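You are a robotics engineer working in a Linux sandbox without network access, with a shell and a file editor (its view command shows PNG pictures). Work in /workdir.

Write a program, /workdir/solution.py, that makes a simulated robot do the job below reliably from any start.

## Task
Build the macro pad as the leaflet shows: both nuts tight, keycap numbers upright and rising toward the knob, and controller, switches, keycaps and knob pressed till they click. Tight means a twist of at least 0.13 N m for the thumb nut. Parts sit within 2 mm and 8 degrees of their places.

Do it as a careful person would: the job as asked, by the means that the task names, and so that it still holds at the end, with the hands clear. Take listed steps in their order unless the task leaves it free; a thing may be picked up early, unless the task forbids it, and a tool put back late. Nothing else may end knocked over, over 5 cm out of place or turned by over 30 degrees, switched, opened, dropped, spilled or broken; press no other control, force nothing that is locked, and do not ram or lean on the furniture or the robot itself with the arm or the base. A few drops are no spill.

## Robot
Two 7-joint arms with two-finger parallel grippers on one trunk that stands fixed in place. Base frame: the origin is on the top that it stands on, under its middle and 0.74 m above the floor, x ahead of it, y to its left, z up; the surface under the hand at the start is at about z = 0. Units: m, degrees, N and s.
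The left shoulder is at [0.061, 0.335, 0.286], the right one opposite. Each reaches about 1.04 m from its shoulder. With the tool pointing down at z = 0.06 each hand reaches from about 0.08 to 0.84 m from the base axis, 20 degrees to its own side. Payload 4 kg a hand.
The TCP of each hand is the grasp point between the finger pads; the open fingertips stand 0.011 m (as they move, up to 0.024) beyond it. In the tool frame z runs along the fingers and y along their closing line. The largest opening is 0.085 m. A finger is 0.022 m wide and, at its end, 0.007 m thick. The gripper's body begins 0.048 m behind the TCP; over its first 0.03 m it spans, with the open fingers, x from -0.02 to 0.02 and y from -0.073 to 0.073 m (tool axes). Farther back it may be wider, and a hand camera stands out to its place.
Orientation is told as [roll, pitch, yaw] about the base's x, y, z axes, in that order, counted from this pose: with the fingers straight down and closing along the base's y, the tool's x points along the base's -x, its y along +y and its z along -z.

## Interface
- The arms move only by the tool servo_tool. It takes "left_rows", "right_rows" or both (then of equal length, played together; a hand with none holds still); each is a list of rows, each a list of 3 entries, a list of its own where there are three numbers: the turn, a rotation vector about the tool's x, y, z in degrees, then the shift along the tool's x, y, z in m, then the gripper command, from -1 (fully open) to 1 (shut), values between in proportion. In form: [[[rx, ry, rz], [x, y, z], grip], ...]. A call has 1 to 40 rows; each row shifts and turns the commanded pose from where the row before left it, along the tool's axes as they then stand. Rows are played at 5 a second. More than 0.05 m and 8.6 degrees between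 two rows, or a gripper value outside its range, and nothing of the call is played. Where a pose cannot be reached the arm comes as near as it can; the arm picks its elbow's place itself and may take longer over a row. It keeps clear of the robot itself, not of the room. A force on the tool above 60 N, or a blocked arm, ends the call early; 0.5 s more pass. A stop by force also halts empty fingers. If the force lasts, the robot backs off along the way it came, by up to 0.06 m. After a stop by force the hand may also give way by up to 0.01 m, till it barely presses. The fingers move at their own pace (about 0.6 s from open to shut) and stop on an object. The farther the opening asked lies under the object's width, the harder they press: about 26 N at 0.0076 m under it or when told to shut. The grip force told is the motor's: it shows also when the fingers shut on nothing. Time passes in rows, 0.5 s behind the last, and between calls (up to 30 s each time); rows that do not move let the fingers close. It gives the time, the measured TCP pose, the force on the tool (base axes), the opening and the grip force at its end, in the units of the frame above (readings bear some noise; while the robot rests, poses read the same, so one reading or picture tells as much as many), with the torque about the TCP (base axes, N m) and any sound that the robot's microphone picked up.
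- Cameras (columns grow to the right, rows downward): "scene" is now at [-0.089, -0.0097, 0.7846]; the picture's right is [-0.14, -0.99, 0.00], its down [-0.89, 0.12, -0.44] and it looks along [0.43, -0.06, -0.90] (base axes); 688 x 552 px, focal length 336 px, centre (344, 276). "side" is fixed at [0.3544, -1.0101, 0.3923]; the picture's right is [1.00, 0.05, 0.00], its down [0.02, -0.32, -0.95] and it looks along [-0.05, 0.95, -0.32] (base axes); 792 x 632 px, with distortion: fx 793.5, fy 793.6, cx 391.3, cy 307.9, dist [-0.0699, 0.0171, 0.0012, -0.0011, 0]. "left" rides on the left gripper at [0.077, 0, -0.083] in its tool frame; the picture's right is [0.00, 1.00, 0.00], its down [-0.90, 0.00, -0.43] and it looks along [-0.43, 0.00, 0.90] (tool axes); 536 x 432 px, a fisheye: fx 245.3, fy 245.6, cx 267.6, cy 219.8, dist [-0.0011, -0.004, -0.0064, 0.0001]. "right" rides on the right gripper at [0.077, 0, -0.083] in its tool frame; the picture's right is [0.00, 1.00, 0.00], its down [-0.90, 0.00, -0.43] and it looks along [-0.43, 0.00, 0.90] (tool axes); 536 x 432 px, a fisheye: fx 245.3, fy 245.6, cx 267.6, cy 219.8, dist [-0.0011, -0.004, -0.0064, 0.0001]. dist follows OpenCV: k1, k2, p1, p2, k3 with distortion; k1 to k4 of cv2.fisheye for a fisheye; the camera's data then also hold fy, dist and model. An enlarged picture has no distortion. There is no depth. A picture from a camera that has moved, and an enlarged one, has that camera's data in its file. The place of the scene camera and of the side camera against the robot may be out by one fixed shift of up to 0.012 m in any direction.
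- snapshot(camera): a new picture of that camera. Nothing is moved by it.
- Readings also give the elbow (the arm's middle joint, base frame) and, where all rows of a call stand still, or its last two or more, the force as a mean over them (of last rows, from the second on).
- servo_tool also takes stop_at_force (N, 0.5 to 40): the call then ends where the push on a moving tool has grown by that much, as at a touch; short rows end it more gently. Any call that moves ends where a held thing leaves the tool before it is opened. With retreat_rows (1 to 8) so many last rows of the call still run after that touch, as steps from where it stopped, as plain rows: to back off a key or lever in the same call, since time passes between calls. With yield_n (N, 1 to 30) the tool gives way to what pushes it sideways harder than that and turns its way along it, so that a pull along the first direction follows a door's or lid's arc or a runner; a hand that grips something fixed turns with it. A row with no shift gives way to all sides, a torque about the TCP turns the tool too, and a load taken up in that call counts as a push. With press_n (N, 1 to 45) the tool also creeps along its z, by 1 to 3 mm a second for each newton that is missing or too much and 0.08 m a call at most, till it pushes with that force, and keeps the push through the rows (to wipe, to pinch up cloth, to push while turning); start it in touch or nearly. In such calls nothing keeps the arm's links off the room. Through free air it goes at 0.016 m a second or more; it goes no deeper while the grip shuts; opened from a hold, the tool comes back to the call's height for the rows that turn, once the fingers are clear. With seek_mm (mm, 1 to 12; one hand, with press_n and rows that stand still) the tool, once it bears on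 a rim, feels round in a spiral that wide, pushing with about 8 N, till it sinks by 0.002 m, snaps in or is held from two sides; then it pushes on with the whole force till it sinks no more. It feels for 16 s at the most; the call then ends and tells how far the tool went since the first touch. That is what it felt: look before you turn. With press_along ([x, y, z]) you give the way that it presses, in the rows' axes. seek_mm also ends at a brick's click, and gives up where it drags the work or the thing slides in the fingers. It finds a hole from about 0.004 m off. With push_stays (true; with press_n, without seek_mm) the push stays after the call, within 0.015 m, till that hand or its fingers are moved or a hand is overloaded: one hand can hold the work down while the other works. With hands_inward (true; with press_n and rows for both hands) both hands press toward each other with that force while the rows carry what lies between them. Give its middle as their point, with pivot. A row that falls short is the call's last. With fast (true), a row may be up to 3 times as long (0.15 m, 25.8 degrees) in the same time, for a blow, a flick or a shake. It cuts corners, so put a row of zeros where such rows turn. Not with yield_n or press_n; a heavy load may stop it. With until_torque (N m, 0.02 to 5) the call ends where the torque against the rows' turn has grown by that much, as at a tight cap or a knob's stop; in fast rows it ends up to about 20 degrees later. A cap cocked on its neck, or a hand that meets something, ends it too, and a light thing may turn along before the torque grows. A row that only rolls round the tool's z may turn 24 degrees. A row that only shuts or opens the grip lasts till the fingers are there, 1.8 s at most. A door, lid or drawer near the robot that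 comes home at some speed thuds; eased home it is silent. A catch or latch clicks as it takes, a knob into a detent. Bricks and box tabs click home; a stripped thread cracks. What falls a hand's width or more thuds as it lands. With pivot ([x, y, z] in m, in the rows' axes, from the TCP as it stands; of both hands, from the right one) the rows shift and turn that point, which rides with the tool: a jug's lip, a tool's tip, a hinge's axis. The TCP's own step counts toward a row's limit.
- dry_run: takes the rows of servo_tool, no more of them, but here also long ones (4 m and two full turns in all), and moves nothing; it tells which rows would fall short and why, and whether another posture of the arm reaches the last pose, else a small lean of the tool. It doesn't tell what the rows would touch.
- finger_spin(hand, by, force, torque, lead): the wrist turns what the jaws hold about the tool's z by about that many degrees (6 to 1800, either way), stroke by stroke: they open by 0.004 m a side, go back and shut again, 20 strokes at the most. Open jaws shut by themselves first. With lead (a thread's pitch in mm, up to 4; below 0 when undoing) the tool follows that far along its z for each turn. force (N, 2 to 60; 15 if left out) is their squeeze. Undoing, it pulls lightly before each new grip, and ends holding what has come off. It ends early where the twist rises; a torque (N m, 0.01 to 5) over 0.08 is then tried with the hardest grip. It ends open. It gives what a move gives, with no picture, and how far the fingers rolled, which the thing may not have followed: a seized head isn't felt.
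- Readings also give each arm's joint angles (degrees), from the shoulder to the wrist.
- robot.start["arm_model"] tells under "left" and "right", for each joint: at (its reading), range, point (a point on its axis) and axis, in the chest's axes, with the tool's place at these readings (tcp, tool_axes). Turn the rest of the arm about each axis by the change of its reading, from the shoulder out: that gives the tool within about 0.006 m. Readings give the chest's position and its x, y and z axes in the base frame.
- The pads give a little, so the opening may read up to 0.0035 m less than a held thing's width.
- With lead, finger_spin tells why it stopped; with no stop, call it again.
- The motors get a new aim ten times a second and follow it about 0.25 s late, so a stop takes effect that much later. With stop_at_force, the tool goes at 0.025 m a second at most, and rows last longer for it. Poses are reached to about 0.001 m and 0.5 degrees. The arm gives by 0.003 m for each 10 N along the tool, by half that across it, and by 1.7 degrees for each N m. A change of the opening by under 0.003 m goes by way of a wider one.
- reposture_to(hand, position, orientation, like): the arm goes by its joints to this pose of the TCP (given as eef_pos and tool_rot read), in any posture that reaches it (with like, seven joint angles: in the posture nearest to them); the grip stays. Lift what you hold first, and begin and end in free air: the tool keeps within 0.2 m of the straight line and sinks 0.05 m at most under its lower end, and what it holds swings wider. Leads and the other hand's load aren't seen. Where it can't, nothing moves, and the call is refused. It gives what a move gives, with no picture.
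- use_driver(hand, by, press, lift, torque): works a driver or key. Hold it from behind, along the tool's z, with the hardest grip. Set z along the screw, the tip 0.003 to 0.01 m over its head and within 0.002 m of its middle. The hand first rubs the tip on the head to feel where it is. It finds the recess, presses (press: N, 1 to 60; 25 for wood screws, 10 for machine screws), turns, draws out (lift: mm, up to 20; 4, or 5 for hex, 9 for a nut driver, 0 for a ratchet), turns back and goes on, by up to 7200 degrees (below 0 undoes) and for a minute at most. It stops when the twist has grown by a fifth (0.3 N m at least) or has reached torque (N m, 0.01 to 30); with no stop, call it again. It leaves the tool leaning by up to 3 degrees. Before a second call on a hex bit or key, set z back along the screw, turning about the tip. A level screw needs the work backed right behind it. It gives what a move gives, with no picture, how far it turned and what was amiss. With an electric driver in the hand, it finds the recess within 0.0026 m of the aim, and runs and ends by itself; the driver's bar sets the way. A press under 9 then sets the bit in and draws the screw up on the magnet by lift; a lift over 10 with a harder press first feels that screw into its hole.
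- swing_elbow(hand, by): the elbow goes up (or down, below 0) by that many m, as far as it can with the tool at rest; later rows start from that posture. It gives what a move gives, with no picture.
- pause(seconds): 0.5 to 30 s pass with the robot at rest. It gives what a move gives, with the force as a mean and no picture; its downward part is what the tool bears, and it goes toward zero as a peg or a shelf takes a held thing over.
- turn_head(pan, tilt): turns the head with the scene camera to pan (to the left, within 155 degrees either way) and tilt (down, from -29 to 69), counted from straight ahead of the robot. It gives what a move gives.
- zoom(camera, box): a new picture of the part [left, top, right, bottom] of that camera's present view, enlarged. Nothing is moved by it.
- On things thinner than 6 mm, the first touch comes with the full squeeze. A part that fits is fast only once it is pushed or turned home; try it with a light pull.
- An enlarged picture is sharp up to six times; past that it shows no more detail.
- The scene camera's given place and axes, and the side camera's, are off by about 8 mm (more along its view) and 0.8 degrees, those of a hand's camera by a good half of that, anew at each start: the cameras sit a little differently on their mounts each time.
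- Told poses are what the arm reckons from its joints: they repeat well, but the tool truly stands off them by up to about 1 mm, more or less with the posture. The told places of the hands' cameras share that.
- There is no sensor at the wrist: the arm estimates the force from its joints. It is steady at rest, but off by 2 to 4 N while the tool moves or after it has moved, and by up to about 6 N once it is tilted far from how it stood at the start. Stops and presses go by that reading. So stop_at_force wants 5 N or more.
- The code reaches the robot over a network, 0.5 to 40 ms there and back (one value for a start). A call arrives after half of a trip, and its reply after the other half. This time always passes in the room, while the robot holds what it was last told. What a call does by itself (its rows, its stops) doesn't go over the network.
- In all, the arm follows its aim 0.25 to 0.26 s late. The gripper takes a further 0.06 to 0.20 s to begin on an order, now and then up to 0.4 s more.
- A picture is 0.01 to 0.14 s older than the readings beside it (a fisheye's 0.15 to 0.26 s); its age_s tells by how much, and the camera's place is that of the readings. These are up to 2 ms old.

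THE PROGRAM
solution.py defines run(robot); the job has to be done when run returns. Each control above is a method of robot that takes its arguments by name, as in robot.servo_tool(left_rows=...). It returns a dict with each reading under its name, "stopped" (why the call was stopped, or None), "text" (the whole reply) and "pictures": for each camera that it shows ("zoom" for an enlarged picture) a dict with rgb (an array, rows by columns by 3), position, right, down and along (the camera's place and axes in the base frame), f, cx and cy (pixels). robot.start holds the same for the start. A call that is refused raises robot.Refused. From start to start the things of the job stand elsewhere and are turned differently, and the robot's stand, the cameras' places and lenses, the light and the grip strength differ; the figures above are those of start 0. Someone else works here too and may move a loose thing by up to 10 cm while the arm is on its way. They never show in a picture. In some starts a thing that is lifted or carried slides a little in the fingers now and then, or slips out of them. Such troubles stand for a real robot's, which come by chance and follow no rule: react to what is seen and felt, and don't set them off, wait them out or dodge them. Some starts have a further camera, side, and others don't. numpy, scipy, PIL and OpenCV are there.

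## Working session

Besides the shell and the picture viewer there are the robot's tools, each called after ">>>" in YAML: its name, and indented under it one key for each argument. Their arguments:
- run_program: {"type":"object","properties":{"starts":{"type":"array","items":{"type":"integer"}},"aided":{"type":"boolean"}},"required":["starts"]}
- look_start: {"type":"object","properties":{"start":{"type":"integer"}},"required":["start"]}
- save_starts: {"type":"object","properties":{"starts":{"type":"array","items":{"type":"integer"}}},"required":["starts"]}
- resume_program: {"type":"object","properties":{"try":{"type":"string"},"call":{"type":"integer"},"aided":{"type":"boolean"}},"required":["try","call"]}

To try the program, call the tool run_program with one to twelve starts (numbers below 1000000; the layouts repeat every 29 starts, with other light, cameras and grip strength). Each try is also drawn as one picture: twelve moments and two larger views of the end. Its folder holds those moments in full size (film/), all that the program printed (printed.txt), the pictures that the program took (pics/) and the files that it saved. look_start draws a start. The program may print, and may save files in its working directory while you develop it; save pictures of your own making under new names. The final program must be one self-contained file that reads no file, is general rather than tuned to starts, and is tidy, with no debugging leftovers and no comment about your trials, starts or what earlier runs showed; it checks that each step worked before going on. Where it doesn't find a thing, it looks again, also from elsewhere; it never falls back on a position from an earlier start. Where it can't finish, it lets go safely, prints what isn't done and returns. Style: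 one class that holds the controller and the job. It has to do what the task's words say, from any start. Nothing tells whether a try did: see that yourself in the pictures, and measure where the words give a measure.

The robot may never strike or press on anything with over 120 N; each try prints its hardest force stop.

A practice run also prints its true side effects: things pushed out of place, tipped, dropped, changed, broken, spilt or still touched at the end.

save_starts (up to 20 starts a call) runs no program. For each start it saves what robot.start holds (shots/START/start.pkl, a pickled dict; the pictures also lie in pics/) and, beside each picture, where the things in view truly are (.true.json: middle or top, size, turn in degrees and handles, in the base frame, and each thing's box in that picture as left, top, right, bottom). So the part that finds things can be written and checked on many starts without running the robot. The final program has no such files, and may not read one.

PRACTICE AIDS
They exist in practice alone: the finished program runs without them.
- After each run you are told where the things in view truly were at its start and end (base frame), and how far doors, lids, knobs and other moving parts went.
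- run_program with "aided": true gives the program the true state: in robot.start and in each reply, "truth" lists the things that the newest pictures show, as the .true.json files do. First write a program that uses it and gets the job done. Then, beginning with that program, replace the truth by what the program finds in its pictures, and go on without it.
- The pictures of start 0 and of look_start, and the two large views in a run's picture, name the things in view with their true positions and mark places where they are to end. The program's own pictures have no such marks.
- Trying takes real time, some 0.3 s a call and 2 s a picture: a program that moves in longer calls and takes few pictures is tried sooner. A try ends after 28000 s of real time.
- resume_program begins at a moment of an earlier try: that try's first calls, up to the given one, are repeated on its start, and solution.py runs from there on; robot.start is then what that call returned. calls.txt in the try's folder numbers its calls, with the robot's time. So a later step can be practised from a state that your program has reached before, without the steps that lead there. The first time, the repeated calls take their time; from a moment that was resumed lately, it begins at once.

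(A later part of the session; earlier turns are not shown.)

View /tmp/m.png

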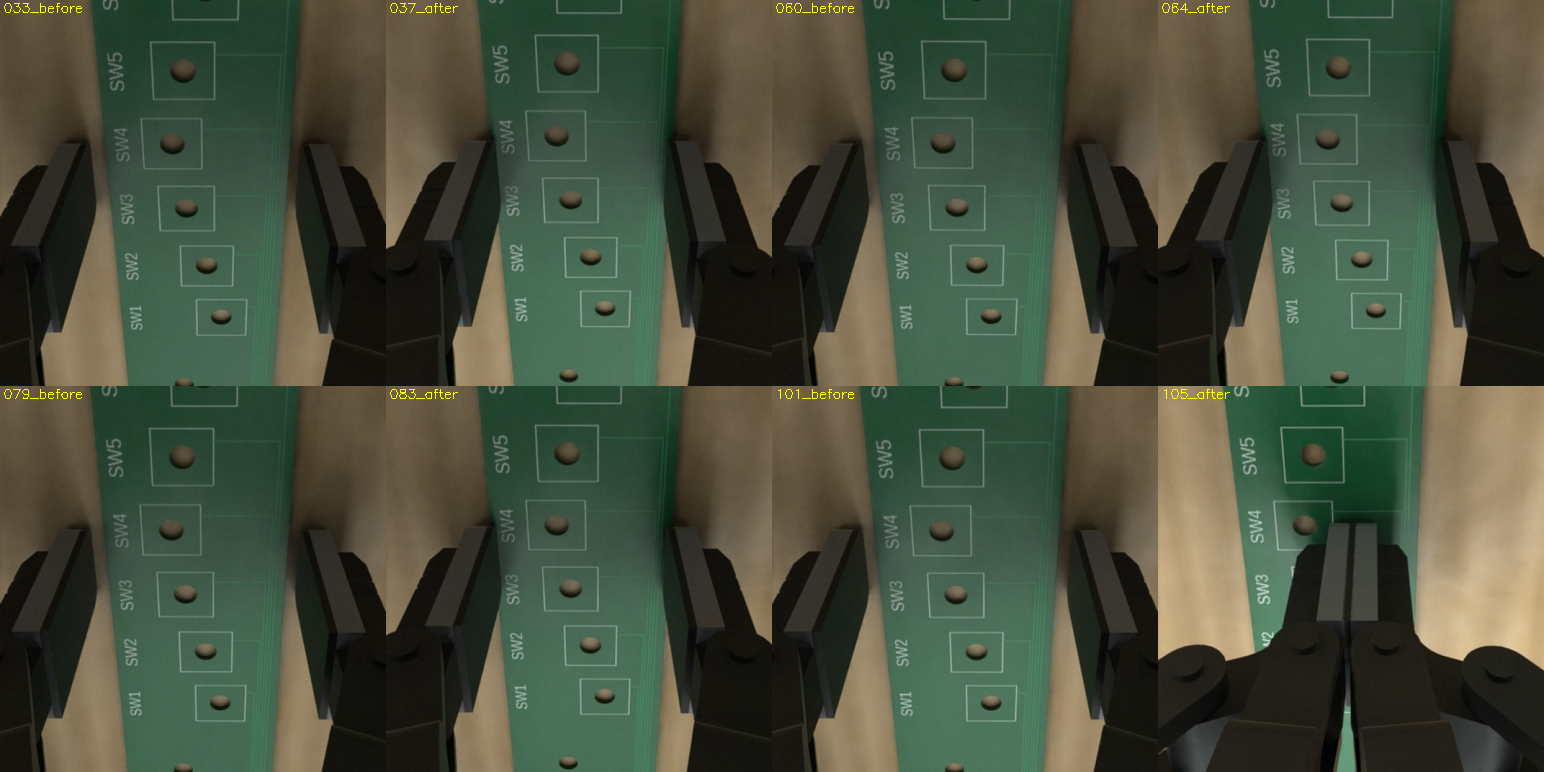

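```bash
cd /workdir && ls && wc -l src/* && cat src/p0_head.py src/p1_shapes.py src/p2_parts.py
```

```text
__pycache__
build.py
dev
devlib.py
dump.py
lg.sh
mont.py
pics
runs
shots
solution.py
src
start0
summ.py
   87 src/p0_head.py
   86 src/p1_shapes.py
  150 src/p2_parts.py
  131 src/p3a_vision.py
  173 src/p3b_find.py
  163 src/p4_arm.py
  220 src/p6a_robot.py
  164 src/p6b_look.py
  208 src/p6c_carry.py
  332 src/p6d_job.py
 1714 total
"""Builds the macro pad: board, plate, nuts, controller, switches, keycaps and knob, in that order.

Every part is found by its colour, measured by fitting an edge model to hand camera pictures,
measured again in the fingers, and led to its seat by what the same camera sees of the seat.
Lengths are in m, but the shapes of the parts are written in mm.
"""
import itertools
from types import SimpleNamespace as Record

import cv2
import numpy as np
from scipy.sparse.csgraph import dijkstra
from scipy.spatial.transform import Rotation

MM = 0.001
UP = np.array([0.0, 0.0, 1.0])
TABLE_LOW, TABLE_HIGH = (-0.12, -0.85), (0.9, 0.85)  # the stretch of the base frame's x and y that is searched


# ---------------------------------------------------------------- poses (4 x 4 matrices)

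def shift(x=0.0, y=0.0, z=0.0):
    pose = np.eye(4)
    pose[:3, 3] = x, y, z
    return pose


def turn(axis, degrees):
    i, j = {"x": (1, 2), "y": (2, 0), "z": (0, 1)}[axis]
    c, s = np.cos(np.radians(degrees)), np.sin(np.radians(degrees))
    pose = np.eye(4)
    pose[i, i], pose[i, j], pose[j, i], pose[j, j] = c, -s, s, c
    return pose


def frame(axes, origin):
    pose = np.eye(4)
    pose[:3, :3], pose[:3, 3] = axes, origin
    return pose


def inverse(pose):
    return frame(pose[:3, :3].T, -pose[:3, :3].T @ pose[:3, 3])


def apply(pose, points):
    return np.asarray(points) @ pose[:3, :3].T + pose[:3, 3]


def moved(pose, step):
    """The pose shifted by step[:3] and turned about its own origin by the rotation vector step[3:]."""
    return frame(Rotation.from_rotvec(step[3:]).as_matrix() @ pose[:3, :3], pose[:3, 3] + step[:3])


def difference(pose, other):
    """The step that takes `other` to `pose`."""
    return np.r_[pose[:3, 3] - other[:3, 3], Rotation.from_matrix(pose[:3, :3] @ other[:3, :3].T).as_rotvec()]


def raised(pose, height):
    return shift(z=height) @ pose


def distance(pose, other):
    return float(np.linalg.norm(pose[:3, 3] - other[:3, 3]))


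def angle(pose, other):
    return float(np.degrees(np.arccos(np.clip((np.sum(pose[:3, :3] * other[:3, :3]) - 1) / 2, -1, 1))))


def tilt(pose):
    return float(np.degrees(np.arccos(np.clip(pose[2, 2], -1, 1))))


def heading(pose):
    return float(np.degrees(np.arctan2(pose[1, 0], pose[0, 0])))


def levelled(pose):
    """The pose laid flat on the table."""
    return shift(*pose[:2, 3]) @ turn("z", heading(pose))


def unit(vectors):
    return vectors / np.maximum(np.linalg.norm(vectors, axis=-1, keepdims=True), 1e-12)


# ---------------------------------------------------------------- shapes

def oblong(half_x, half_y, cut=0.0, at=(0, 0)):
    """Counterclockwise outline of a rectangle, with its corners cut off if asked."""
    x, y = half_x, half_y
    half = [(x, -y + cut), (x, y - cut), (x - cut, y), (-x + cut, y)] if cut else [(x, -y), (x, y)]
    return np.vstack([half, np.negative(half)]) + at


def ring(radius, at=(0, 0), sides=24, start=0.0):
    angles = np.radians(start) + np.arange(sides) * 2 * np.pi / sides
    return radius * np.c_[np.cos(angles), np.sin(angles)] + at


def solid(colour, lower, z0, z1, upper=None, edges="bst"):
    """A convex body between two outlines. The edges that show: bottom, top, and sharp or round sides."""
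    low = np.c_[lower, np.full(len(lower), z0)] * MM
    high = np.c_[lower if upper is None else upper, np.full(len(lower), z1)] * MM
    low_next, high_next = np.roll(low, -1, 0), np.roll(high, -1, 0)
    sides = unit(np.cross(low_next - low, high - low))
    tops = np.tile(UP, (len(low), 1))
    kinds = {"b": (low, low_next, sides, -tops, False), "t": (high, high_next, sides, tops, False),
             "s": (low, high, sides, np.roll(sides, 1, 0), False), "r": (low, high, sides, np.roll(sides, 1, 0), True)}
    planes = np.vstack([np.c_[sides, -np.sum(sides * low, 1)], [0, 0, 1, -z1 * MM], [0, 0, -1, z0 * MM]])
    return Record(colour=colour, lines=[kinds[kind] for kind in edges], planes=planes, corners=np.vstack([low, high]))


def block(x0, x1, y0, y1, top, bottom=0.0):
    """An upright box, given in m."""
    return solid(None, np.array([(x1, y0), (x1, y1), (x0, y1), (x0, y0)]) / MM, bottom / MM, top / MM, edges="t")


def mark(colour, outline, z, facing=1):
    """An outline drawn on a flat face, or the rim of a hole in it."""
    points = np.c_[outline, np.full(len(outline), z)] * MM
    normals = np.tile(UP * facing, (len(points), 1))
    return Record(colour=colour, lines=[(points, np.roll(points, -1, 0), normals, normals, False)],
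                  planes=None, corners=points)


def placed(pieces, pose):
    """The pieces, moved by the pose."""
    axes, result = pose[:3, :3].T, []
    for piece in pieces:
        lines = [(apply(pose, starts), apply(pose, ends), firsts @ axes, seconds @ axes, rounded)
                 for starts, ends, firsts, seconds, rounded in piece.lines]
        result.append(Record(colour=piece.colour, lines=lines, corners=apply(pose, piece.corners),
                             planes=None if piece.planes is None else piece.planes @ inverse(pose)))
    return result


def edge_model(pieces, spacing):
    """Points along the pieces' edges, each with its direction and the normals of the faces beside it."""
    rows = []
    for piece in pieces:
        for starts, ends, firsts, seconds, rounded in piece.lines:
            counts = np.linalg.norm(ends - starts, axis=1) / (spacing * MM)
            counts = np.maximum(1, np.minimum(counts, 20 + counts / 4) + 0.37).astype(int)
            line = np.repeat(np.arange(len(counts)), counts)
            share = (np.arange(len(line)) - (np.cumsum(counts) - counts)[line] + 0.5) / counts[line]
            steps = (ends - starts)[line]
            rows.append(np.c_[starts[line] + share[:, None] * steps, unit(steps), firsts[line], seconds[line],
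                              np.full(len(line), rounded)])
    rows = np.vstack(rows)
    bodies = [piece for piece in pieces if piece.planes is not None]
    return Record(pieces=pieces, points=rows[:, :3], along=rows[:, 3:6], first=rows[:, 6:9], second=rows[:, 9:12],
                  rounded=rows[:, 12] > 0, planes=np.vstack([body.planes for body in bodies]),
                  starts=np.cumsum([0] + [len(body.planes) for body in bodies[:-1]]),
                  corners=np.vstack([body.corners for body in bodies]))


def hidden(model, points, eye):
    """Which points the model's bodies hide from the eye (all in the model's frame)."""
    outside = points @ model.planes[:, :3].T + model.planes[:, 3] + 0.04 * MM
    rate = (eye - points) @ model.planes[:, :3].T
    crossing = -outside / np.where(np.abs(rate) < 1e-12, 1e-12, rate)
    enter = np.maximum.reduceat(np.where(rate < 0, crossing, 0.0), model.starts, axis=1)
    leave = np.minimum.reduceat(np.where(rate >= 0, crossing, 1.0), model.starts, axis=1)
    return (enter < leave).any(1)


def gaps(model, points):
    """About how far each point lies outside the model's bodies."""
    outside = points @ model.planes[:, :3].T + model.planes[:, 3]
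    return np.maximum.reduceat(outside, model.starts, axis=1).min(1)

# ---------------------------------------------------------------- the kit
# The pad's frame: x toward the knob, y away from the yellow stripe, z up from the table.

KEYS = [(-47.625 + 19.05 * i, y) for i, y in enumerate((-6, -2, 3, 6, 3, -2))]
STUDS = [(-76, 5), (76, 5)]
CAP_COLOURS = ("red", "orange", "yellow", "green", "blue", "purple")
BOARD_LEVEL, PLATE_LEVEL, PLATE_TOP = 18.0, 19.6, 24.55
PITCH = 0.8 * MM


def base_shape():
    pieces = [solid("dark", oblong(131, 30, 0.8), 0, 10, edges="t"),
              mark("yellow", oblong(126.5, 2.2, at=(0, -26.5)), 11.2)]
    for x, y in ((-119, 16), (0, 17), (119, 16)):
        pieces += [solid("yellow", ring(3.55, (x, side * y), 6, 30), 11, 18) for side in (-1, 1)]
    for at in STUDS:
        pieces += [solid("yellow", ring(5.55, at, 6, 30), 11, 18), solid("grey", ring(2.5, at, 16), 18, 33, edges="r"),
                   solid("grey", ring(2.5, at, 16), 33, 34, ring(1.5, at, 16), edges="t")]
    return edge_model(pieces, 1.0)


def board_shape():
    pieces = [solid("green", oblong(126, 22), 0, 1.6)]
    pieces += [mark(None, ring(2.85, at, 16), 1.6) for at in STUDS + KEYS]
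    pieces += [solid("dark", oblong(2.15, 17.2, at=(-112 + x, 0)), 1.6, 6.6) for x in (-7.62, 7.62)]
    pieces += [solid("grey", oblong(6, 6, at=(112, 0)), 1.6, 8.1), solid("grey", ring(3, (112, 0)), 8.1, 21, edges="r"),
               solid("grey", ring(3, (112, 0)), 21, 21.8, ring(2, (112, 0)), edges="t")]
    return edge_model(pieces, 1.0)


def plate_shape():
    pieces = [solid("grey", oblong(87, 22), 0, 5)]
    pieces += [mark("wood", oblong(7.1, 7.1, at=at), 5) for at in KEYS]
    pieces += [mark("wood", ring(2.8, at, 16), 5) for at in STUDS]
    return edge_model(pieces, 1.0)


def nut_shape():
    return edge_model([solid("yellow", ring(6.2, sides=16), 0, 2.5, edges="br"),
                       solid("yellow", ring(9, sides=16), 2.5, 11.5, edges="brt"),
                       solid("yellow", ring(9, sides=16), 11.5, 12, ring(8.5, sides=16), edges="t"),
                       mark(None, ring(2.55, sides=16), 12), mark(None, ring(2.55, sides=16), 0, -1)], 0.7)


def controller_shape():
    pieces = [solid("blue", oblong(9, 16.45), 6.4, 8), solid("dark", oblong(3.5, 3.5, at=(0, -3)), 8, 9),
              solid("grey", oblong(4.4, 3.45, 0.7, at=(0, 13.9)), 8, 11, edges="bt")]
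    for x in (-7.62, 7.62):
        pieces += [solid("dark", oblong(1.25, 15.25, at=(x, 0)), 4, 6.4, edges="b"),
                   solid(None, oblong(0.4, 14.4, at=(x, 0)), 0, 4, edges="")]
        pieces += [mark(None, oblong(0.42, 0.42, at=(x, 2.54 * (i - 5.5))), 8.9) for i in range(12)]
    return edge_model(pieces, 0.7)


def switch_shape():
    return edge_model([solid("dark", ring(2, sides=12), -7.7, -4.9, edges="br"),
                       solid("dark", oblong(6.4, 6.4), -4.9, 0, oblong(6.95, 6.95), edges="bs"),
                       solid("grey", oblong(7.8, 7.8, 0.7), 0, 1, edges="bt"),
                       solid("grey", oblong(6.95, 6.95, 0.55), 1, 6.5, oblong(5.8, 5.8, 0.55), edges="bt"),
                       mark("red", oblong(3, 3), 6.6),
                       solid("red", oblong(2.04, 0.67), 6.6, 10.25, edges="st"),
                       solid("red", oblong(0.67, 2.04), 6.6, 10.25, edges="st")], 0.6)


def keycap_shape(colour):
    return edge_model([solid(colour, oblong(9.07, 9.07, 0.7), 0, 11.1, oblong(7.5, 7.5, 0.7), edges="br"),
                       solid(colour, oblong(7.5, 7.5, 0.7), 11.1, 11.7, oblong(7.04, 7.04, 0.5), edges="t")], 0.6)


def knob_shape():
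    return edge_model([solid(None, ring(10), 0, 15, edges="brt"), solid("grey", ring(10), 15, 16, ring(9), edges="t"),
                       mark(None, ring(3.2, sides=16), 0, -1)], 0.7)


def finger_reach(opening):
    """How far the fingertips stand beyond the TCP at this opening."""
    return np.sqrt((59.4 * MM) ** 2 - (opening / 2 - 4.9 * MM) ** 2) - 35.1 * MM


def pads_shape(opening):
    """The two finger pads in the tool's frame."""
    arc = np.radians([0, 30, 60, 90])
    corner = np.c_[7.4 + 3.6 * np.cos(arc), 3.6 * np.sin(arc) - 3.6]
    outline = np.vstack([(11, -37.2), corner, corner[::-1] * (-1, 1), (-11, -37.2)])
    pad = [solid(None, outline, 0, 1.57, edges="bt"), solid(None, outline, 1.57, 6.6, edges="")]
    for side in (-1, 1):
        pad += placed([mark(None, oblong(3.3, 18, at=(-3.3 * side, -19.2)), 11)], turn("y", 90 * side))
    place = shift(y=-opening / 2, z=finger_reach(opening)) @ turn("x", 90)
    return edge_model(placed(pad, place) + placed(pad, turn("z", 180) @ place), 0.8)


def fingers_shape(opening):
    """The gripper as plain blocks in the tool's frame: the pads, their thicker backs and the body."""
    inner, tip = opening / 2, finger_reach(opening)
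    finger = [block(-0.011, 0.011, inner, inner + 0.007, tip, tip - 0.038),
              block(-0.008, 0.008, inner, inner + 0.014, tip - 0.007, tip - 0.038),
              block(-0.016, 0.016, inner + 0.003, inner + 0.04, tip - 0.038, -0.08)]
    body = block(-0.02, 0.02, -0.073, 0.073, -0.048, -0.078)
    return edge_model(finger + placed(finger, turn("z", 180)) + [body], 2.0)


def make_part(name, model, colours, area, lies, likeness, sides, band, lowest, seats, entry, slack, top, **more):
    """What the robot knows of a kind of part (mm and degrees).

    colours, area: how it shows from above. lies: how it can rest, as (heading of the tilt's axis, tilt).
    likeness: the turn after which its shape is the same. sides: the headings across which it may be gripped,
    each with half the width and half the length of the face. band: the heights between which the pads hold it.
    lowest: how low on it the fingertips may be. entry: how far above its seat it first meets it.
    slack: the least and the most that it may be above its seat when let go. top: where to press on it.
    taper: how its faces slope. clear: the share of its edges that a picture must show.
    started: the height under which it is surely in its seat.
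    """
    restings = [turn("x", by) @ turn("z", -about) for about, by in lies]
    restings = [raised(pose, -apply(pose, model.corners)[:, 2].min()) for pose in restings]
    low, high = model.corners.min(0), model.corners.max(0)
    usual = dict(long=False, round=False, legend=False, clicks=False, taper=0, clear=0.45, started=(entry - 1) * MM)
    return Record(**{**usual, **more}, name=name, model=model, colours=colours, area=area, restings=restings,
                  likeness=likeness, sides=sides, band=np.multiply(band, MM), lowest=lowest * MM,
                  middle=(low + high) / 2, radius=np.linalg.norm(high - low) / 2, entry=entry * MM,
                  seats=[shift(*np.multiply(seat, MM)) for seat in seats], slack=np.multiply(slack, MM),
                  top=np.multiply(top, MM))


def make_kit():
    flat = dict(long=True, clear=0.55, started=6 * MM)
    return Record(
        base=make_part("base", base_shape(), ("dark", "yellow"), 15700, [(0, 0)], 360,
                       [(90, 30, 12)], (1, 10), 1, [], 0, (0, 0), (0, 0, 11), **flat),
        board=make_part("board", board_shape(), ("green",), 11000, [(0, 0)], 360,
                        [(90, 22, 60)], (0, 1.6), -4, [(0, 0, BOARD_LEVEL)], 16, (-1, 4), (0, 0, 1.6), **flat),
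        plate=make_part("plate", plate_shape(), ("grey",), 7600, [(0, 0)], 360,
                        [(90, 22, 30)], (0, 5), 0.8, [(0, 0, PLATE_LEVEL)], 14.4, (-1, 4), (0, -10, 5), **flat),
        nut=make_part("nut", nut_shape(), ("yellow",), 260, [(0, 0), (11.25, 90), (0, 180)], 22.5,
                      [(by, 8.83, 1.7) for by in np.arange(11.25, 180, 22.5)], (2.5, 11.5), 2.5,
                      [(*at, PLATE_TOP) for at in STUDS], 9.5, (0, 4), (0, 0, 12), round=True, started=6.5 * MM),
        controller=make_part("controller", controller_shape(), ("blue",), 480,
                             [(0, 0), (0, 180), (90, 101), (270, 101)], 360, [(0, 9, 15)], (4.5, 8), 4,
                             [(-112, 0, BOARD_LEVEL + 2.6)], 4, (1.5, 2), (0, -2, 9), clicks=True),
        switch=make_part("switch", switch_shape(), ("grey", "red"), 250,
                         [(0, by) for by in (0, 31.3, 74, 110, 136)], 90, [(0, 7.8, 7), (90, 7.8, 7)], (0, 1), -2.2,
                         [(*at, PLATE_TOP) for at in KEYS], 8, (2, 4), (0, 0, 10.25),
                         clicks=True, taper=11.8, started=5 * MM),
        caps=[make_part(f"keycap F{i + 1}", keycap_shape(colour), (colour,), 330, [(0, 0), (0, 97.8), (0, 180)], 90,
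                        [(0, 9, 7), (90, 9, 7)], (1, 11.7), 2, [(*KEYS[i], PLATE_TOP + 6.5)], 4, (1.5, 2),
                        (0, 0, 11.7), clicks=True, taper=7.8, legend=True)
              for i, colour in enumerate(CAP_COLOURS)],
        knob=make_part("knob", knob_shape(), ("grey",), 260, [(0, 0), (0, 90), (0, 180)], 15,
                       [(by, 9.9, 1.3) for by in np.arange(7.5, 180, 15)], (1, 15), 3,
                       [(112, 0, BOARD_LEVEL + 12)], 10, (2.5, 3.5), (0, 0, 16), clicks=True, round=True, clear=0.4))
```

```bash
cd /workdir && cat src/p3a_vision.py src/p3b_find.py
```

```text
# ---------------------------------------------------------------- pictures and model fitting

def make_view(picture, pose=None):
    """A pinhole picture with its camera pose (x right, y down, z along) and a smoothed copy."""
    if pose is None:
        pose = camera_pose(picture)
    rgb = np.ascontiguousarray(picture["rgb"][:, :, :3])
    tone = cv2.GaussianBlur(rgb.astype(np.float32), (0, 0), 0.9)
    return Record(rgb=rgb, tone=tone, pose=pose, f=picture["f"], covers=[],
                  centre=np.array([picture["cx"], picture["cy"]]) - 0.5, size=np.array(rgb.shape[1::-1]))


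def camera_pose(picture):
    axes = np.array([picture["right"], picture["down"], picture["along"]], float).T
    return frame(Rotation.from_matrix(axes).as_matrix(), picture["position"])


def project(view, points):
    seen = apply(inverse(view.pose), points)
    return seen[..., :2] / np.maximum(seen[..., 2:], 1e-3) * view.f + view.centre


def on_level(view, pixels, z):
    """Where the pixels' rays meet the level plane at height z."""
    flat = (np.asarray(pixels, float) - view.centre) / view.f
    rays = np.concatenate([flat, np.ones_like(flat[..., :1])], -1) @ view.pose[:3, :3].T
    return view.pose[:3, 3] + rays * (z - view.pose[2, 3]) / np.minimum(rays[..., 2:], -0.05)


def sample(image, pixels):
    pixels = pixels.astype(np.float32)
    return cv2.remap(image, pixels[..., 0], pixels[..., 1], cv2.INTER_LINEAR, borderMode=cv2.BORDER_REPLICATE)


def visible_edges(model, pose, view, most=700):
    """The edge points that the view should show: their indices, pixels and normals in the picture."""
    eye = apply(inverse(pose), view.pose[:3, 3])
    sight = unit(eye - model.points)
    first, second = np.sum(sight * model.first, 1), np.sum(sight * model.second, 1)
    shown = np.where(model.rounded, first * second < 0, np.maximum(first, second) > 0.03)
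    pixels = project(view, apply(pose, model.points))
    shown &= ((pixels > 4) & (pixels < view.size - 5)).all(1) & (np.abs(np.sum(sight * model.along, 1)) < 0.97)
    index = np.flatnonzero(shown)
    index = index[np.linspace(0, len(index) - 1, min(len(index), most)).astype(int)]
    index = index[~hidden(model, model.points[index], eye)]
    for cover, place in view.covers:
        back = inverse(place)
        index = index[~hidden(cover, apply(back @ pose, model.points[index]), apply(back, view.pose[:3, 3]))]
    ahead = project(view, apply(pose, model.points[index] + 0.1 * MM * model.along[index]))
    along = unit(ahead - pixels[index])
    return index, pixels[index], np.c_[-along[:, 1], along[:, 0]]


def nearest_edges(view, pixels, normals, reach):
    """For each point the offset along its normal to the likeliest edge in the picture, and its clearness."""
    steps = np.arange(-int(2.5 * reach) - 3, int(2.5 * reach) + 4)
    line = pixels[:, None] + steps[None, :, None] * normals[:, None]
    side = 1.5 * np.c_[normals[:, 1], -normals[:, 0]][:, None]
    profile = sum(sample(view.tone, line + k * side) for k in (-1, 0, 1)) / 3
    slope = np.linalg.norm(profile[:, 2:] - profile[:, :-2], axis=2) / 2
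    before, peak, after = slope[:, :-2], slope[:, 1:-1], slope[:, 2:]
    offset = steps[2:-2] + np.clip((after - before) / (2 * np.maximum(2 * peak - before - after, 1e-6)), -0.5, 0.5)
    faint = 0.045 * (profile[:, 2:-2].mean(2) + 25)
    clear = np.where((peak >= before) & (peak > after), peak ** 2 / (peak ** 2 + faint ** 2), 0.0)
    best = np.argmax(clear * np.exp(-0.5 * (offset / reach) ** 2), axis=1)
    rows = np.arange(len(pixels))
    return offset[rows, best], clear[rows, best]


def edge_terms(model, pose, view, reach, most=700):
    """Offsets to the picture's edges, their weights, and how they change with a step of the pose."""
    index, pixels, normals = visible_edges(model, pose, view, most)
    if not len(index):
        return np.zeros(0), np.zeros(0), np.zeros((0, 6)), np.zeros((0, 3))
    offset, clear = nearest_edges(view, pixels, normals, reach)
    points = apply(pose, model.points[index])
    seen = apply(inverse(view.pose), points)
    slope = np.c_[normals, -np.sum(normals * seen[:, :2], 1) / seen[:, 2]] * view.f / seen[:, 2:]
    slope = slope @ view.pose[:3, :3].T
    weight = clear * np.exp(-0.5 * (offset / reach) ** 2)
    return offset, weight, np.c_[slope, np.cross(points - pose[:3, 3], slope)], points


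def fit(model, pose, views, leeway, reaches=(8, 5, 3, 2, 1.3), axes=np.eye(3)):
    """Pulls the model onto the views' edges. `leeway` is how far off it may be: along the axes (mm) and about them."""
    prior, spread = pose, np.r_[np.multiply(leeway[:3], MM), np.radians(leeway[3:])]
    scaled = np.kron(np.eye(2), axes) / spread
    stiffness = scaled @ scaled.T
    for reach in reaches:
        for _ in range(4):
            matrix, pull = stiffness.copy(), stiffness @ difference(prior, pose)
            for view in views:
                offset, weight, slopes, _ = edge_terms(model, pose, view, reach)
                weight = weight / (4 * reach ** 2)
                matrix += slopes.T @ (slopes * weight[:, None])
                pull += slopes.T @ (offset * weight)
            step = np.linalg.solve(matrix, pull)
            pose = moved(pose, step)
            if np.abs(step[:3]).max() < 0.01 * MM * reach and np.abs(step[3:]).max() < 0.0005 * reach:
                break
    return pose


def match(model, pose, views, reach=1.5, most=700):
    """The share of the model's visible edges that the views bear out."""
    weights = np.concatenate([edge_terms(model, pose, view, reach, most)[1] for view in views])
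    return float(weights.sum() / max(len(weights), 40))


def support(model, pose, views):
    """How strongly the views speak for a pose, to compare poses: edges that show count for it, missing ones against."""
    return float(sum(np.sum(edge_terms(model, pose, view, 1.5, 3000)[1] - 0.3) for view in views))


def coarser(view, factor):
    """The view with so many times fewer pixels to a side."""
    tone = cv2.resize(view.tone, None, fx=1 / factor, fy=1 / factor, interpolation=cv2.INTER_AREA)
    return Record(tone=tone, pose=view.pose, f=view.f / factor, covers=view.covers,
                  centre=(view.centre + 0.5) / factor - 0.5, size=np.array(tone.shape[1::-1]))


def search(model, starts, views, leeway, factor, axes=np.eye(3)):
    """Fits the model from the likeliest of many starts, first in coarser views, and gives the best pose."""
    rough = [coarser(view, factor) for view in views]
    starts = sorted(starts, key=lambda start: -match(model, start, rough, 3, 150))[:20]
    poses = [fit(model, start, rough, leeway, (5, 3, 2, 1.3), axes) for start in starts]
    poses = sorted(poses, key=lambda pose: -match(model, pose, rough))[:5]
    poses = [fit(model, pose, views, leeway, (5, 3, 2, 1.3), axes) for pose in poses]
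    return max(poses, key=lambda pose: support(model, pose, views))



# ---------------------------------------------------------------- finding parts by colour
# A tint is log(red / green), log(green / blue) and a little of log(green), less that of the table's wood.

TINTS = {"wood": (0, 0, 0), "brown": (0.11, 0.12, -0.08), "grey": (-0.16, -0.27, 0.04), "dark": (-0.19, -0.3, -0.14),
         "red": (0.66, -0.08, -0.12), "orange": (0.4, 0.4, -0.06), "yellow": (0.05, 0.74, -0.02),
         "green": (-0.76, 0.13, -0.04), "blue": (-0.42, -0.68, -0.08), "purple": (0.15, -0.7, -0.09)}
LEVELS = (0, 0.01, 0.022)  # the heights at which a small part may lie: on the table, on a tray, on the pad


def add_tints(view):
    logs = np.log(view.tone + 5)
    tint = np.dstack([logs[..., 0] - logs[..., 1], logs[..., 1] - logs[..., 2], 0.18 * logs[..., 1]])
    few = np.ascontiguousarray(tint[::4, ::4])
    woody = (np.abs(few[..., :2] - (0.2, 0.35)) < (0.17, 0.24)).all(2)
    wood = np.zeros_like(few) + (np.median(few[woody], 0) if woody.any() else np.float32([0.15, 0.28, 0.8]))
    for limit, blur in ((0.14, 20), (0.1, 12), (0.07, 8)):
        near = (np.linalg.norm((few - wood)[..., :2], axis=2) < limit).astype(np.float32)
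        total = cv2.GaussianBlur(few * near[..., None], (0, 0), blur) + 0.01 * wood
        wood = total / (cv2.GaussianBlur(near, (0, 0), blur)[..., None] + 0.01)
    view.tint = tint - cv2.resize(wood, tuple(view.size))
    view.sharpness = cv2.dilate(np.hypot(*np.gradient(logs[..., 1])), np.ones((5, 5), np.uint8))
    return view


def unlike(tint, colour):
    """From 0 where the tint is that of the colour to 1 where it is quite another."""
    wanted = np.float32(TINTS[colour])
    return np.minimum(np.linalg.norm(tint - wanted, axis=-1) / (0.22 + 0.5 * np.linalg.norm(wanted[:2])), 1)


def gain(tint, colour):
    """How much better the colour explains the tint than the bare table does."""
    return np.minimum(unlike(tint, "wood"), unlike(tint, "brown")) - unlike(tint, colour)


def ground_plan(view, level, cell):
    """The view's tints as from straight above, on a grid of places, and which of these the view shows."""
    seen = on_level(view, np.array([(0, 0), (0, 1), (1, 0), (1, 1)]) * view.size, level)
    low, high = (np.clip(bound, TABLE_LOW, TABLE_HIGH) for bound in (seen.min(0)[:2], seen.max(0)[:2]))
    x, y = np.meshgrid(*(np.arange(a, b + 2 * cell, cell) for a, b in zip(low, high)), indexing="ij")
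    places = np.dstack([x, y, np.full_like(x, level)])
    pixels = project(view, places)
    return Record(places=places, tint=sample(view.tint, pixels), shown=((pixels > 0) & (pixels < view.size - 1)).all(2))


def spots(part, view):
    """Places with a patch of the part's colours and size, each with a score and a heading, the best first."""
    cell = 3 * MM if part.long else 1.5 * MM
    plan = ground_plan(view, 0.01, cell)
    gains = np.max([gain(plan.tint, colour) for colour in part.colours], axis=0) * plan.shown
    gains = np.maximum(gains, 0).astype(np.float32)
    half = np.abs(part.model.corners[:, :2]).max(0) if part.long else np.full(2, np.sqrt(part.area) / 2 * MM)
    steps = np.arange(-int(1.1 * half[0] / cell) - 8, int(1.1 * half[0] / cell) + 9) * cell
    grid = np.stack(np.meshgrid(steps, steps, indexing="ij"), -1)
    headings, scores = range(0, 180, 3) if part.long else [0], []
    for by in headings:
        beyond = (np.abs(grid @ turn("z", by)[:2, :2]) - half).max(2)
        inner, border = beyond < -1 * MM, (beyond > 3.5 * MM) & (beyond < 10 * MM)
        kernel = inner / inner.sum() - border / border.sum()
        scores.append(cv2.filter2D(gains, -1, kernel.astype(np.float32), borderType=cv2.BORDER_CONSTANT))
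    best, which = np.max(scores, 0), np.argmax(scores, 0)
    best *= cv2.erode(np.uint8(plan.shown), np.ones((19, 19), np.uint8), borderValue=0)
    peaks = (best == cv2.dilate(best, np.ones((15, 15), np.uint8))) & (best > 0.13)
    found = [Record(place=plan.places[i, j], score=float(best[i, j]), heading=headings[which[i, j]])
             for i, j in zip(*np.nonzero(peaks))]
    return sorted(found, key=lambda spot: -spot.score)


def window(view, point, half, count):
    """A square part of the view round a point, `half` m to each side, with its gain for each colour."""
    scale = count / 2 / (half * view.f / apply(inverse(view.pose), point)[2])
    corner = project(view, point) - count / 2 / scale
    tint = cv2.warpAffine(view.tint, np.c_[scale * np.eye(2), -scale * corner], (count, count))
    return Record(pose=view.pose, f=view.f * scale, centre=(view.centre - corner) * scale, count=count,
                  gains=[gain(tint, colour) for colour in TINTS])


def paint(model, pose, view, shape):
    """The number of the colour that the model would show at each pixel; -1 where it has none."""
    canvas = np.full(shape, -1, np.int32)
    eye = apply(inverse(pose), view.pose[:3, 3])
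    for piece in sorted((p for p in model.pieces if p.colour), key=lambda p: -abs(p.corners[:, 2].mean() - eye[2])):
        outline = cv2.convexHull(np.int32(8 * project(view, apply(pose, piece.corners))))
        cv2.fillConvexPoly(canvas, outline, list(TINTS).index(piece.colour), cv2.LINE_8, 3)
    return canvas


def colour_fit(part, pose, patch, margin):
    """The pose, slid by up to `margin` pixels to where the part's colours fit the window best, and how well."""
    inner = Record(pose=patch.pose, f=patch.f, centre=patch.centre - margin)
    canvas = paint(part.model, pose, inner, (patch.count - 2 * margin,) * 2)
    scores = np.zeros((2 * margin + 1,) * 2, np.float32)
    for number in np.unique(canvas[canvas >= 0]):
        scores += cv2.matchTemplate(patch.gains[number], np.float32(canvas == number), cv2.TM_CCORR)
    _, total, _, at = cv2.minMaxLoc(scores)
    middle = apply(pose, part.middle)
    slid = on_level(patch, project(patch, middle) + at - margin, middle[2])
    return Record(pose=shift(*(slid - middle)) @ pose, total=total, share=total / max(np.sum(canvas >= 0), 1))


def recognise(part, spot, wide, close):
    """The part's pose at the spot, from a wide and a close view, and how well the edges bear it out."""
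    room = (0.025 if part.long else 0.012)
    patch = window(wide, spot.place, part.radius + room, 200 if part.long else 80)
    margin = int(patch.count / 2 * 0.7 * room / (part.radius + room))
    guesses = []
    for resting in part.restings:
        level = abs(resting[2, 2]) > 0.99
        for by in (0, 180) if part.long else np.arange(0, part.likeness if level else 360, 15):
            pose = raised(turn("z", spot.heading + by) @ resting, 0.008 * part.long)
            middle = apply(pose, part.middle)
            place = on_level(wide, project(wide, spot.place), middle[2])
            guesses.append(colour_fit(part, shift(*(place - middle)) @ pose, patch, margin))
    guesses.sort(key=lambda guess: -guess.total)
    results = []
    for guess, level in itertools.product(guesses[:8], [0] if part.long else LEVELS):
        leeway = (20, 20, 10, 10, 10, 10) if part.long else (5, 5, 2, 4, 4, 15)
        sight = close.pose[:3, 3] - guess.pose[:3, 3]
        pose = fit(part.model, shift(*sight * level / sight[2]) @ guess.pose, [close], leeway, (14, 8, 5, 3, 2, 1.3))
        colours, lowest = colour_fit(part, pose, patch, 1), apply(pose, part.model.corners)[:, 2].min()
        afloat = 0 if part.long else min(20 * abs(lowest), 0.08) + 40 * max(-lowest - 3 * MM, 0)
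        results.append(Record(pose=pose, colours=colours.share, patch=patch, support=support(part.model, pose, [close]),
                              score=colours.total / max(guesses[0].total, 1) - afloat))
    strongest = max(1, *(result.support for result in results))
    best = max(results, key=lambda result: result.score + 0.6 * result.support / strongest)
    best.edges = match(part.model, best.pose, [close])
    sight, lowest = close.pose[:3, 3] - best.pose[:3, 3], apply(best.pose, part.model.corners)[:, 2].min()
    best.pose = shift(*sight * max(-lowest, 0) / sight[2]) @ best.pose
    return best


def read_legend(pose, view):
    """The keycap's pose turned so that its x runs along the writing, and by how much that way wins."""
    steps = np.arange(-5.9, 6, 0.2)
    x, y = np.meshgrid(steps, steps)
    top = np.dstack([x, y, np.full_like(x, 11.7)]) * MM
    letter = (x > -4.35) & (y > -2.43) & (y < 3.24) & ((x < -3.1) | (x < -0.15) & ((y > 2.25) | (abs(y - 0.08) < 0.46)))
    letter = cv2.GaussianBlur(np.float32(letter), (0, 0), 1)[12:50, 4:31]
    scores = []
    for by in range(0, 360, 90):
        face = sample(view.tone, project(view, apply(pose @ turn("z", by), top)))
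        ink = np.linalg.norm(face - np.median(face, axis=(0, 1)), axis=2).astype(np.float32)
        scores.append(cv2.matchTemplate(ink[8:54, :35], letter, cv2.TM_CCOEFF_NORMED).max())
    return pose @ turn("z", 90 * np.argmax(scores)), float(np.diff(np.sort(scores))[-1])


def measure_room(view):
    """Walls, the leaflet and other tall things, as solids, from a view of the whole table."""
    plan = ground_plan(view, 0, 4 * MM)
    x, y = plan.places[..., 0], plan.places[..., 1]
    wood = cv2.morphologyEx(np.uint8((unlike(plan.tint, "wood") < 0.55) & plan.shown), cv2.MORPH_OPEN, np.ones((3, 3)))
    lefts, backs = np.where(wood, y, 0).max(1), np.where(wood, x, 0).max(0)
    left, back = np.percentile(lefts[lefts > 0], 60), np.percentile(backs[backs > 0], 70)
    tall = (wood == 0) & (x > 0.42) & (x < back - 0.02) & (y < left - 0.02) & plan.shown
    tall = cv2.morphologyEx(np.uint8(tall), cv2.MORPH_OPEN, np.ones((22, 22)), borderValue=0)
    count, numbers = cv2.connectedComponents(tall)
    lean = turn("z", -90) @ turn("x", 60)
    sheet = edge_model(placed([solid(None, oblong(213, 152, at=(0, 152)), -2, 0, edges="t")], lean), 4)
    wedge = solid(None, oblong(90, 213, at=(90, 0)), 0, 263, oblong(14, 213, at=(166, 0)))
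    solids = [block(-1, 2, left, left + 1, 2), block(back - 0.02, back + 1, -2, 2, 2)]
    for number in range(1, count):
        patch = numbers == number
        front = patch & (x < x[patch].min() + 0.07)
        starts = [shift(x[patch].min() + ahead, (y[front].min() + y[front].max()) / 2) for ahead in (0, 0.025, 0.05)]
        poses = [fit(sheet, start, [view], (30, 30, 1, 0.3, 0.3, 10), (12, 8, 5, 3, 2, 1.3)) for start in starts]
        pose = max(poses, key=lambda pose: match(sheet, pose, [view]))
        if match(sheet, pose, [view]) > 0.7:
            solids += placed([wedge], pose)
        else:
            solids.append(block(x[patch].min(), back, y[patch].min(), y[patch].max(), 0.3))
    return solids
```

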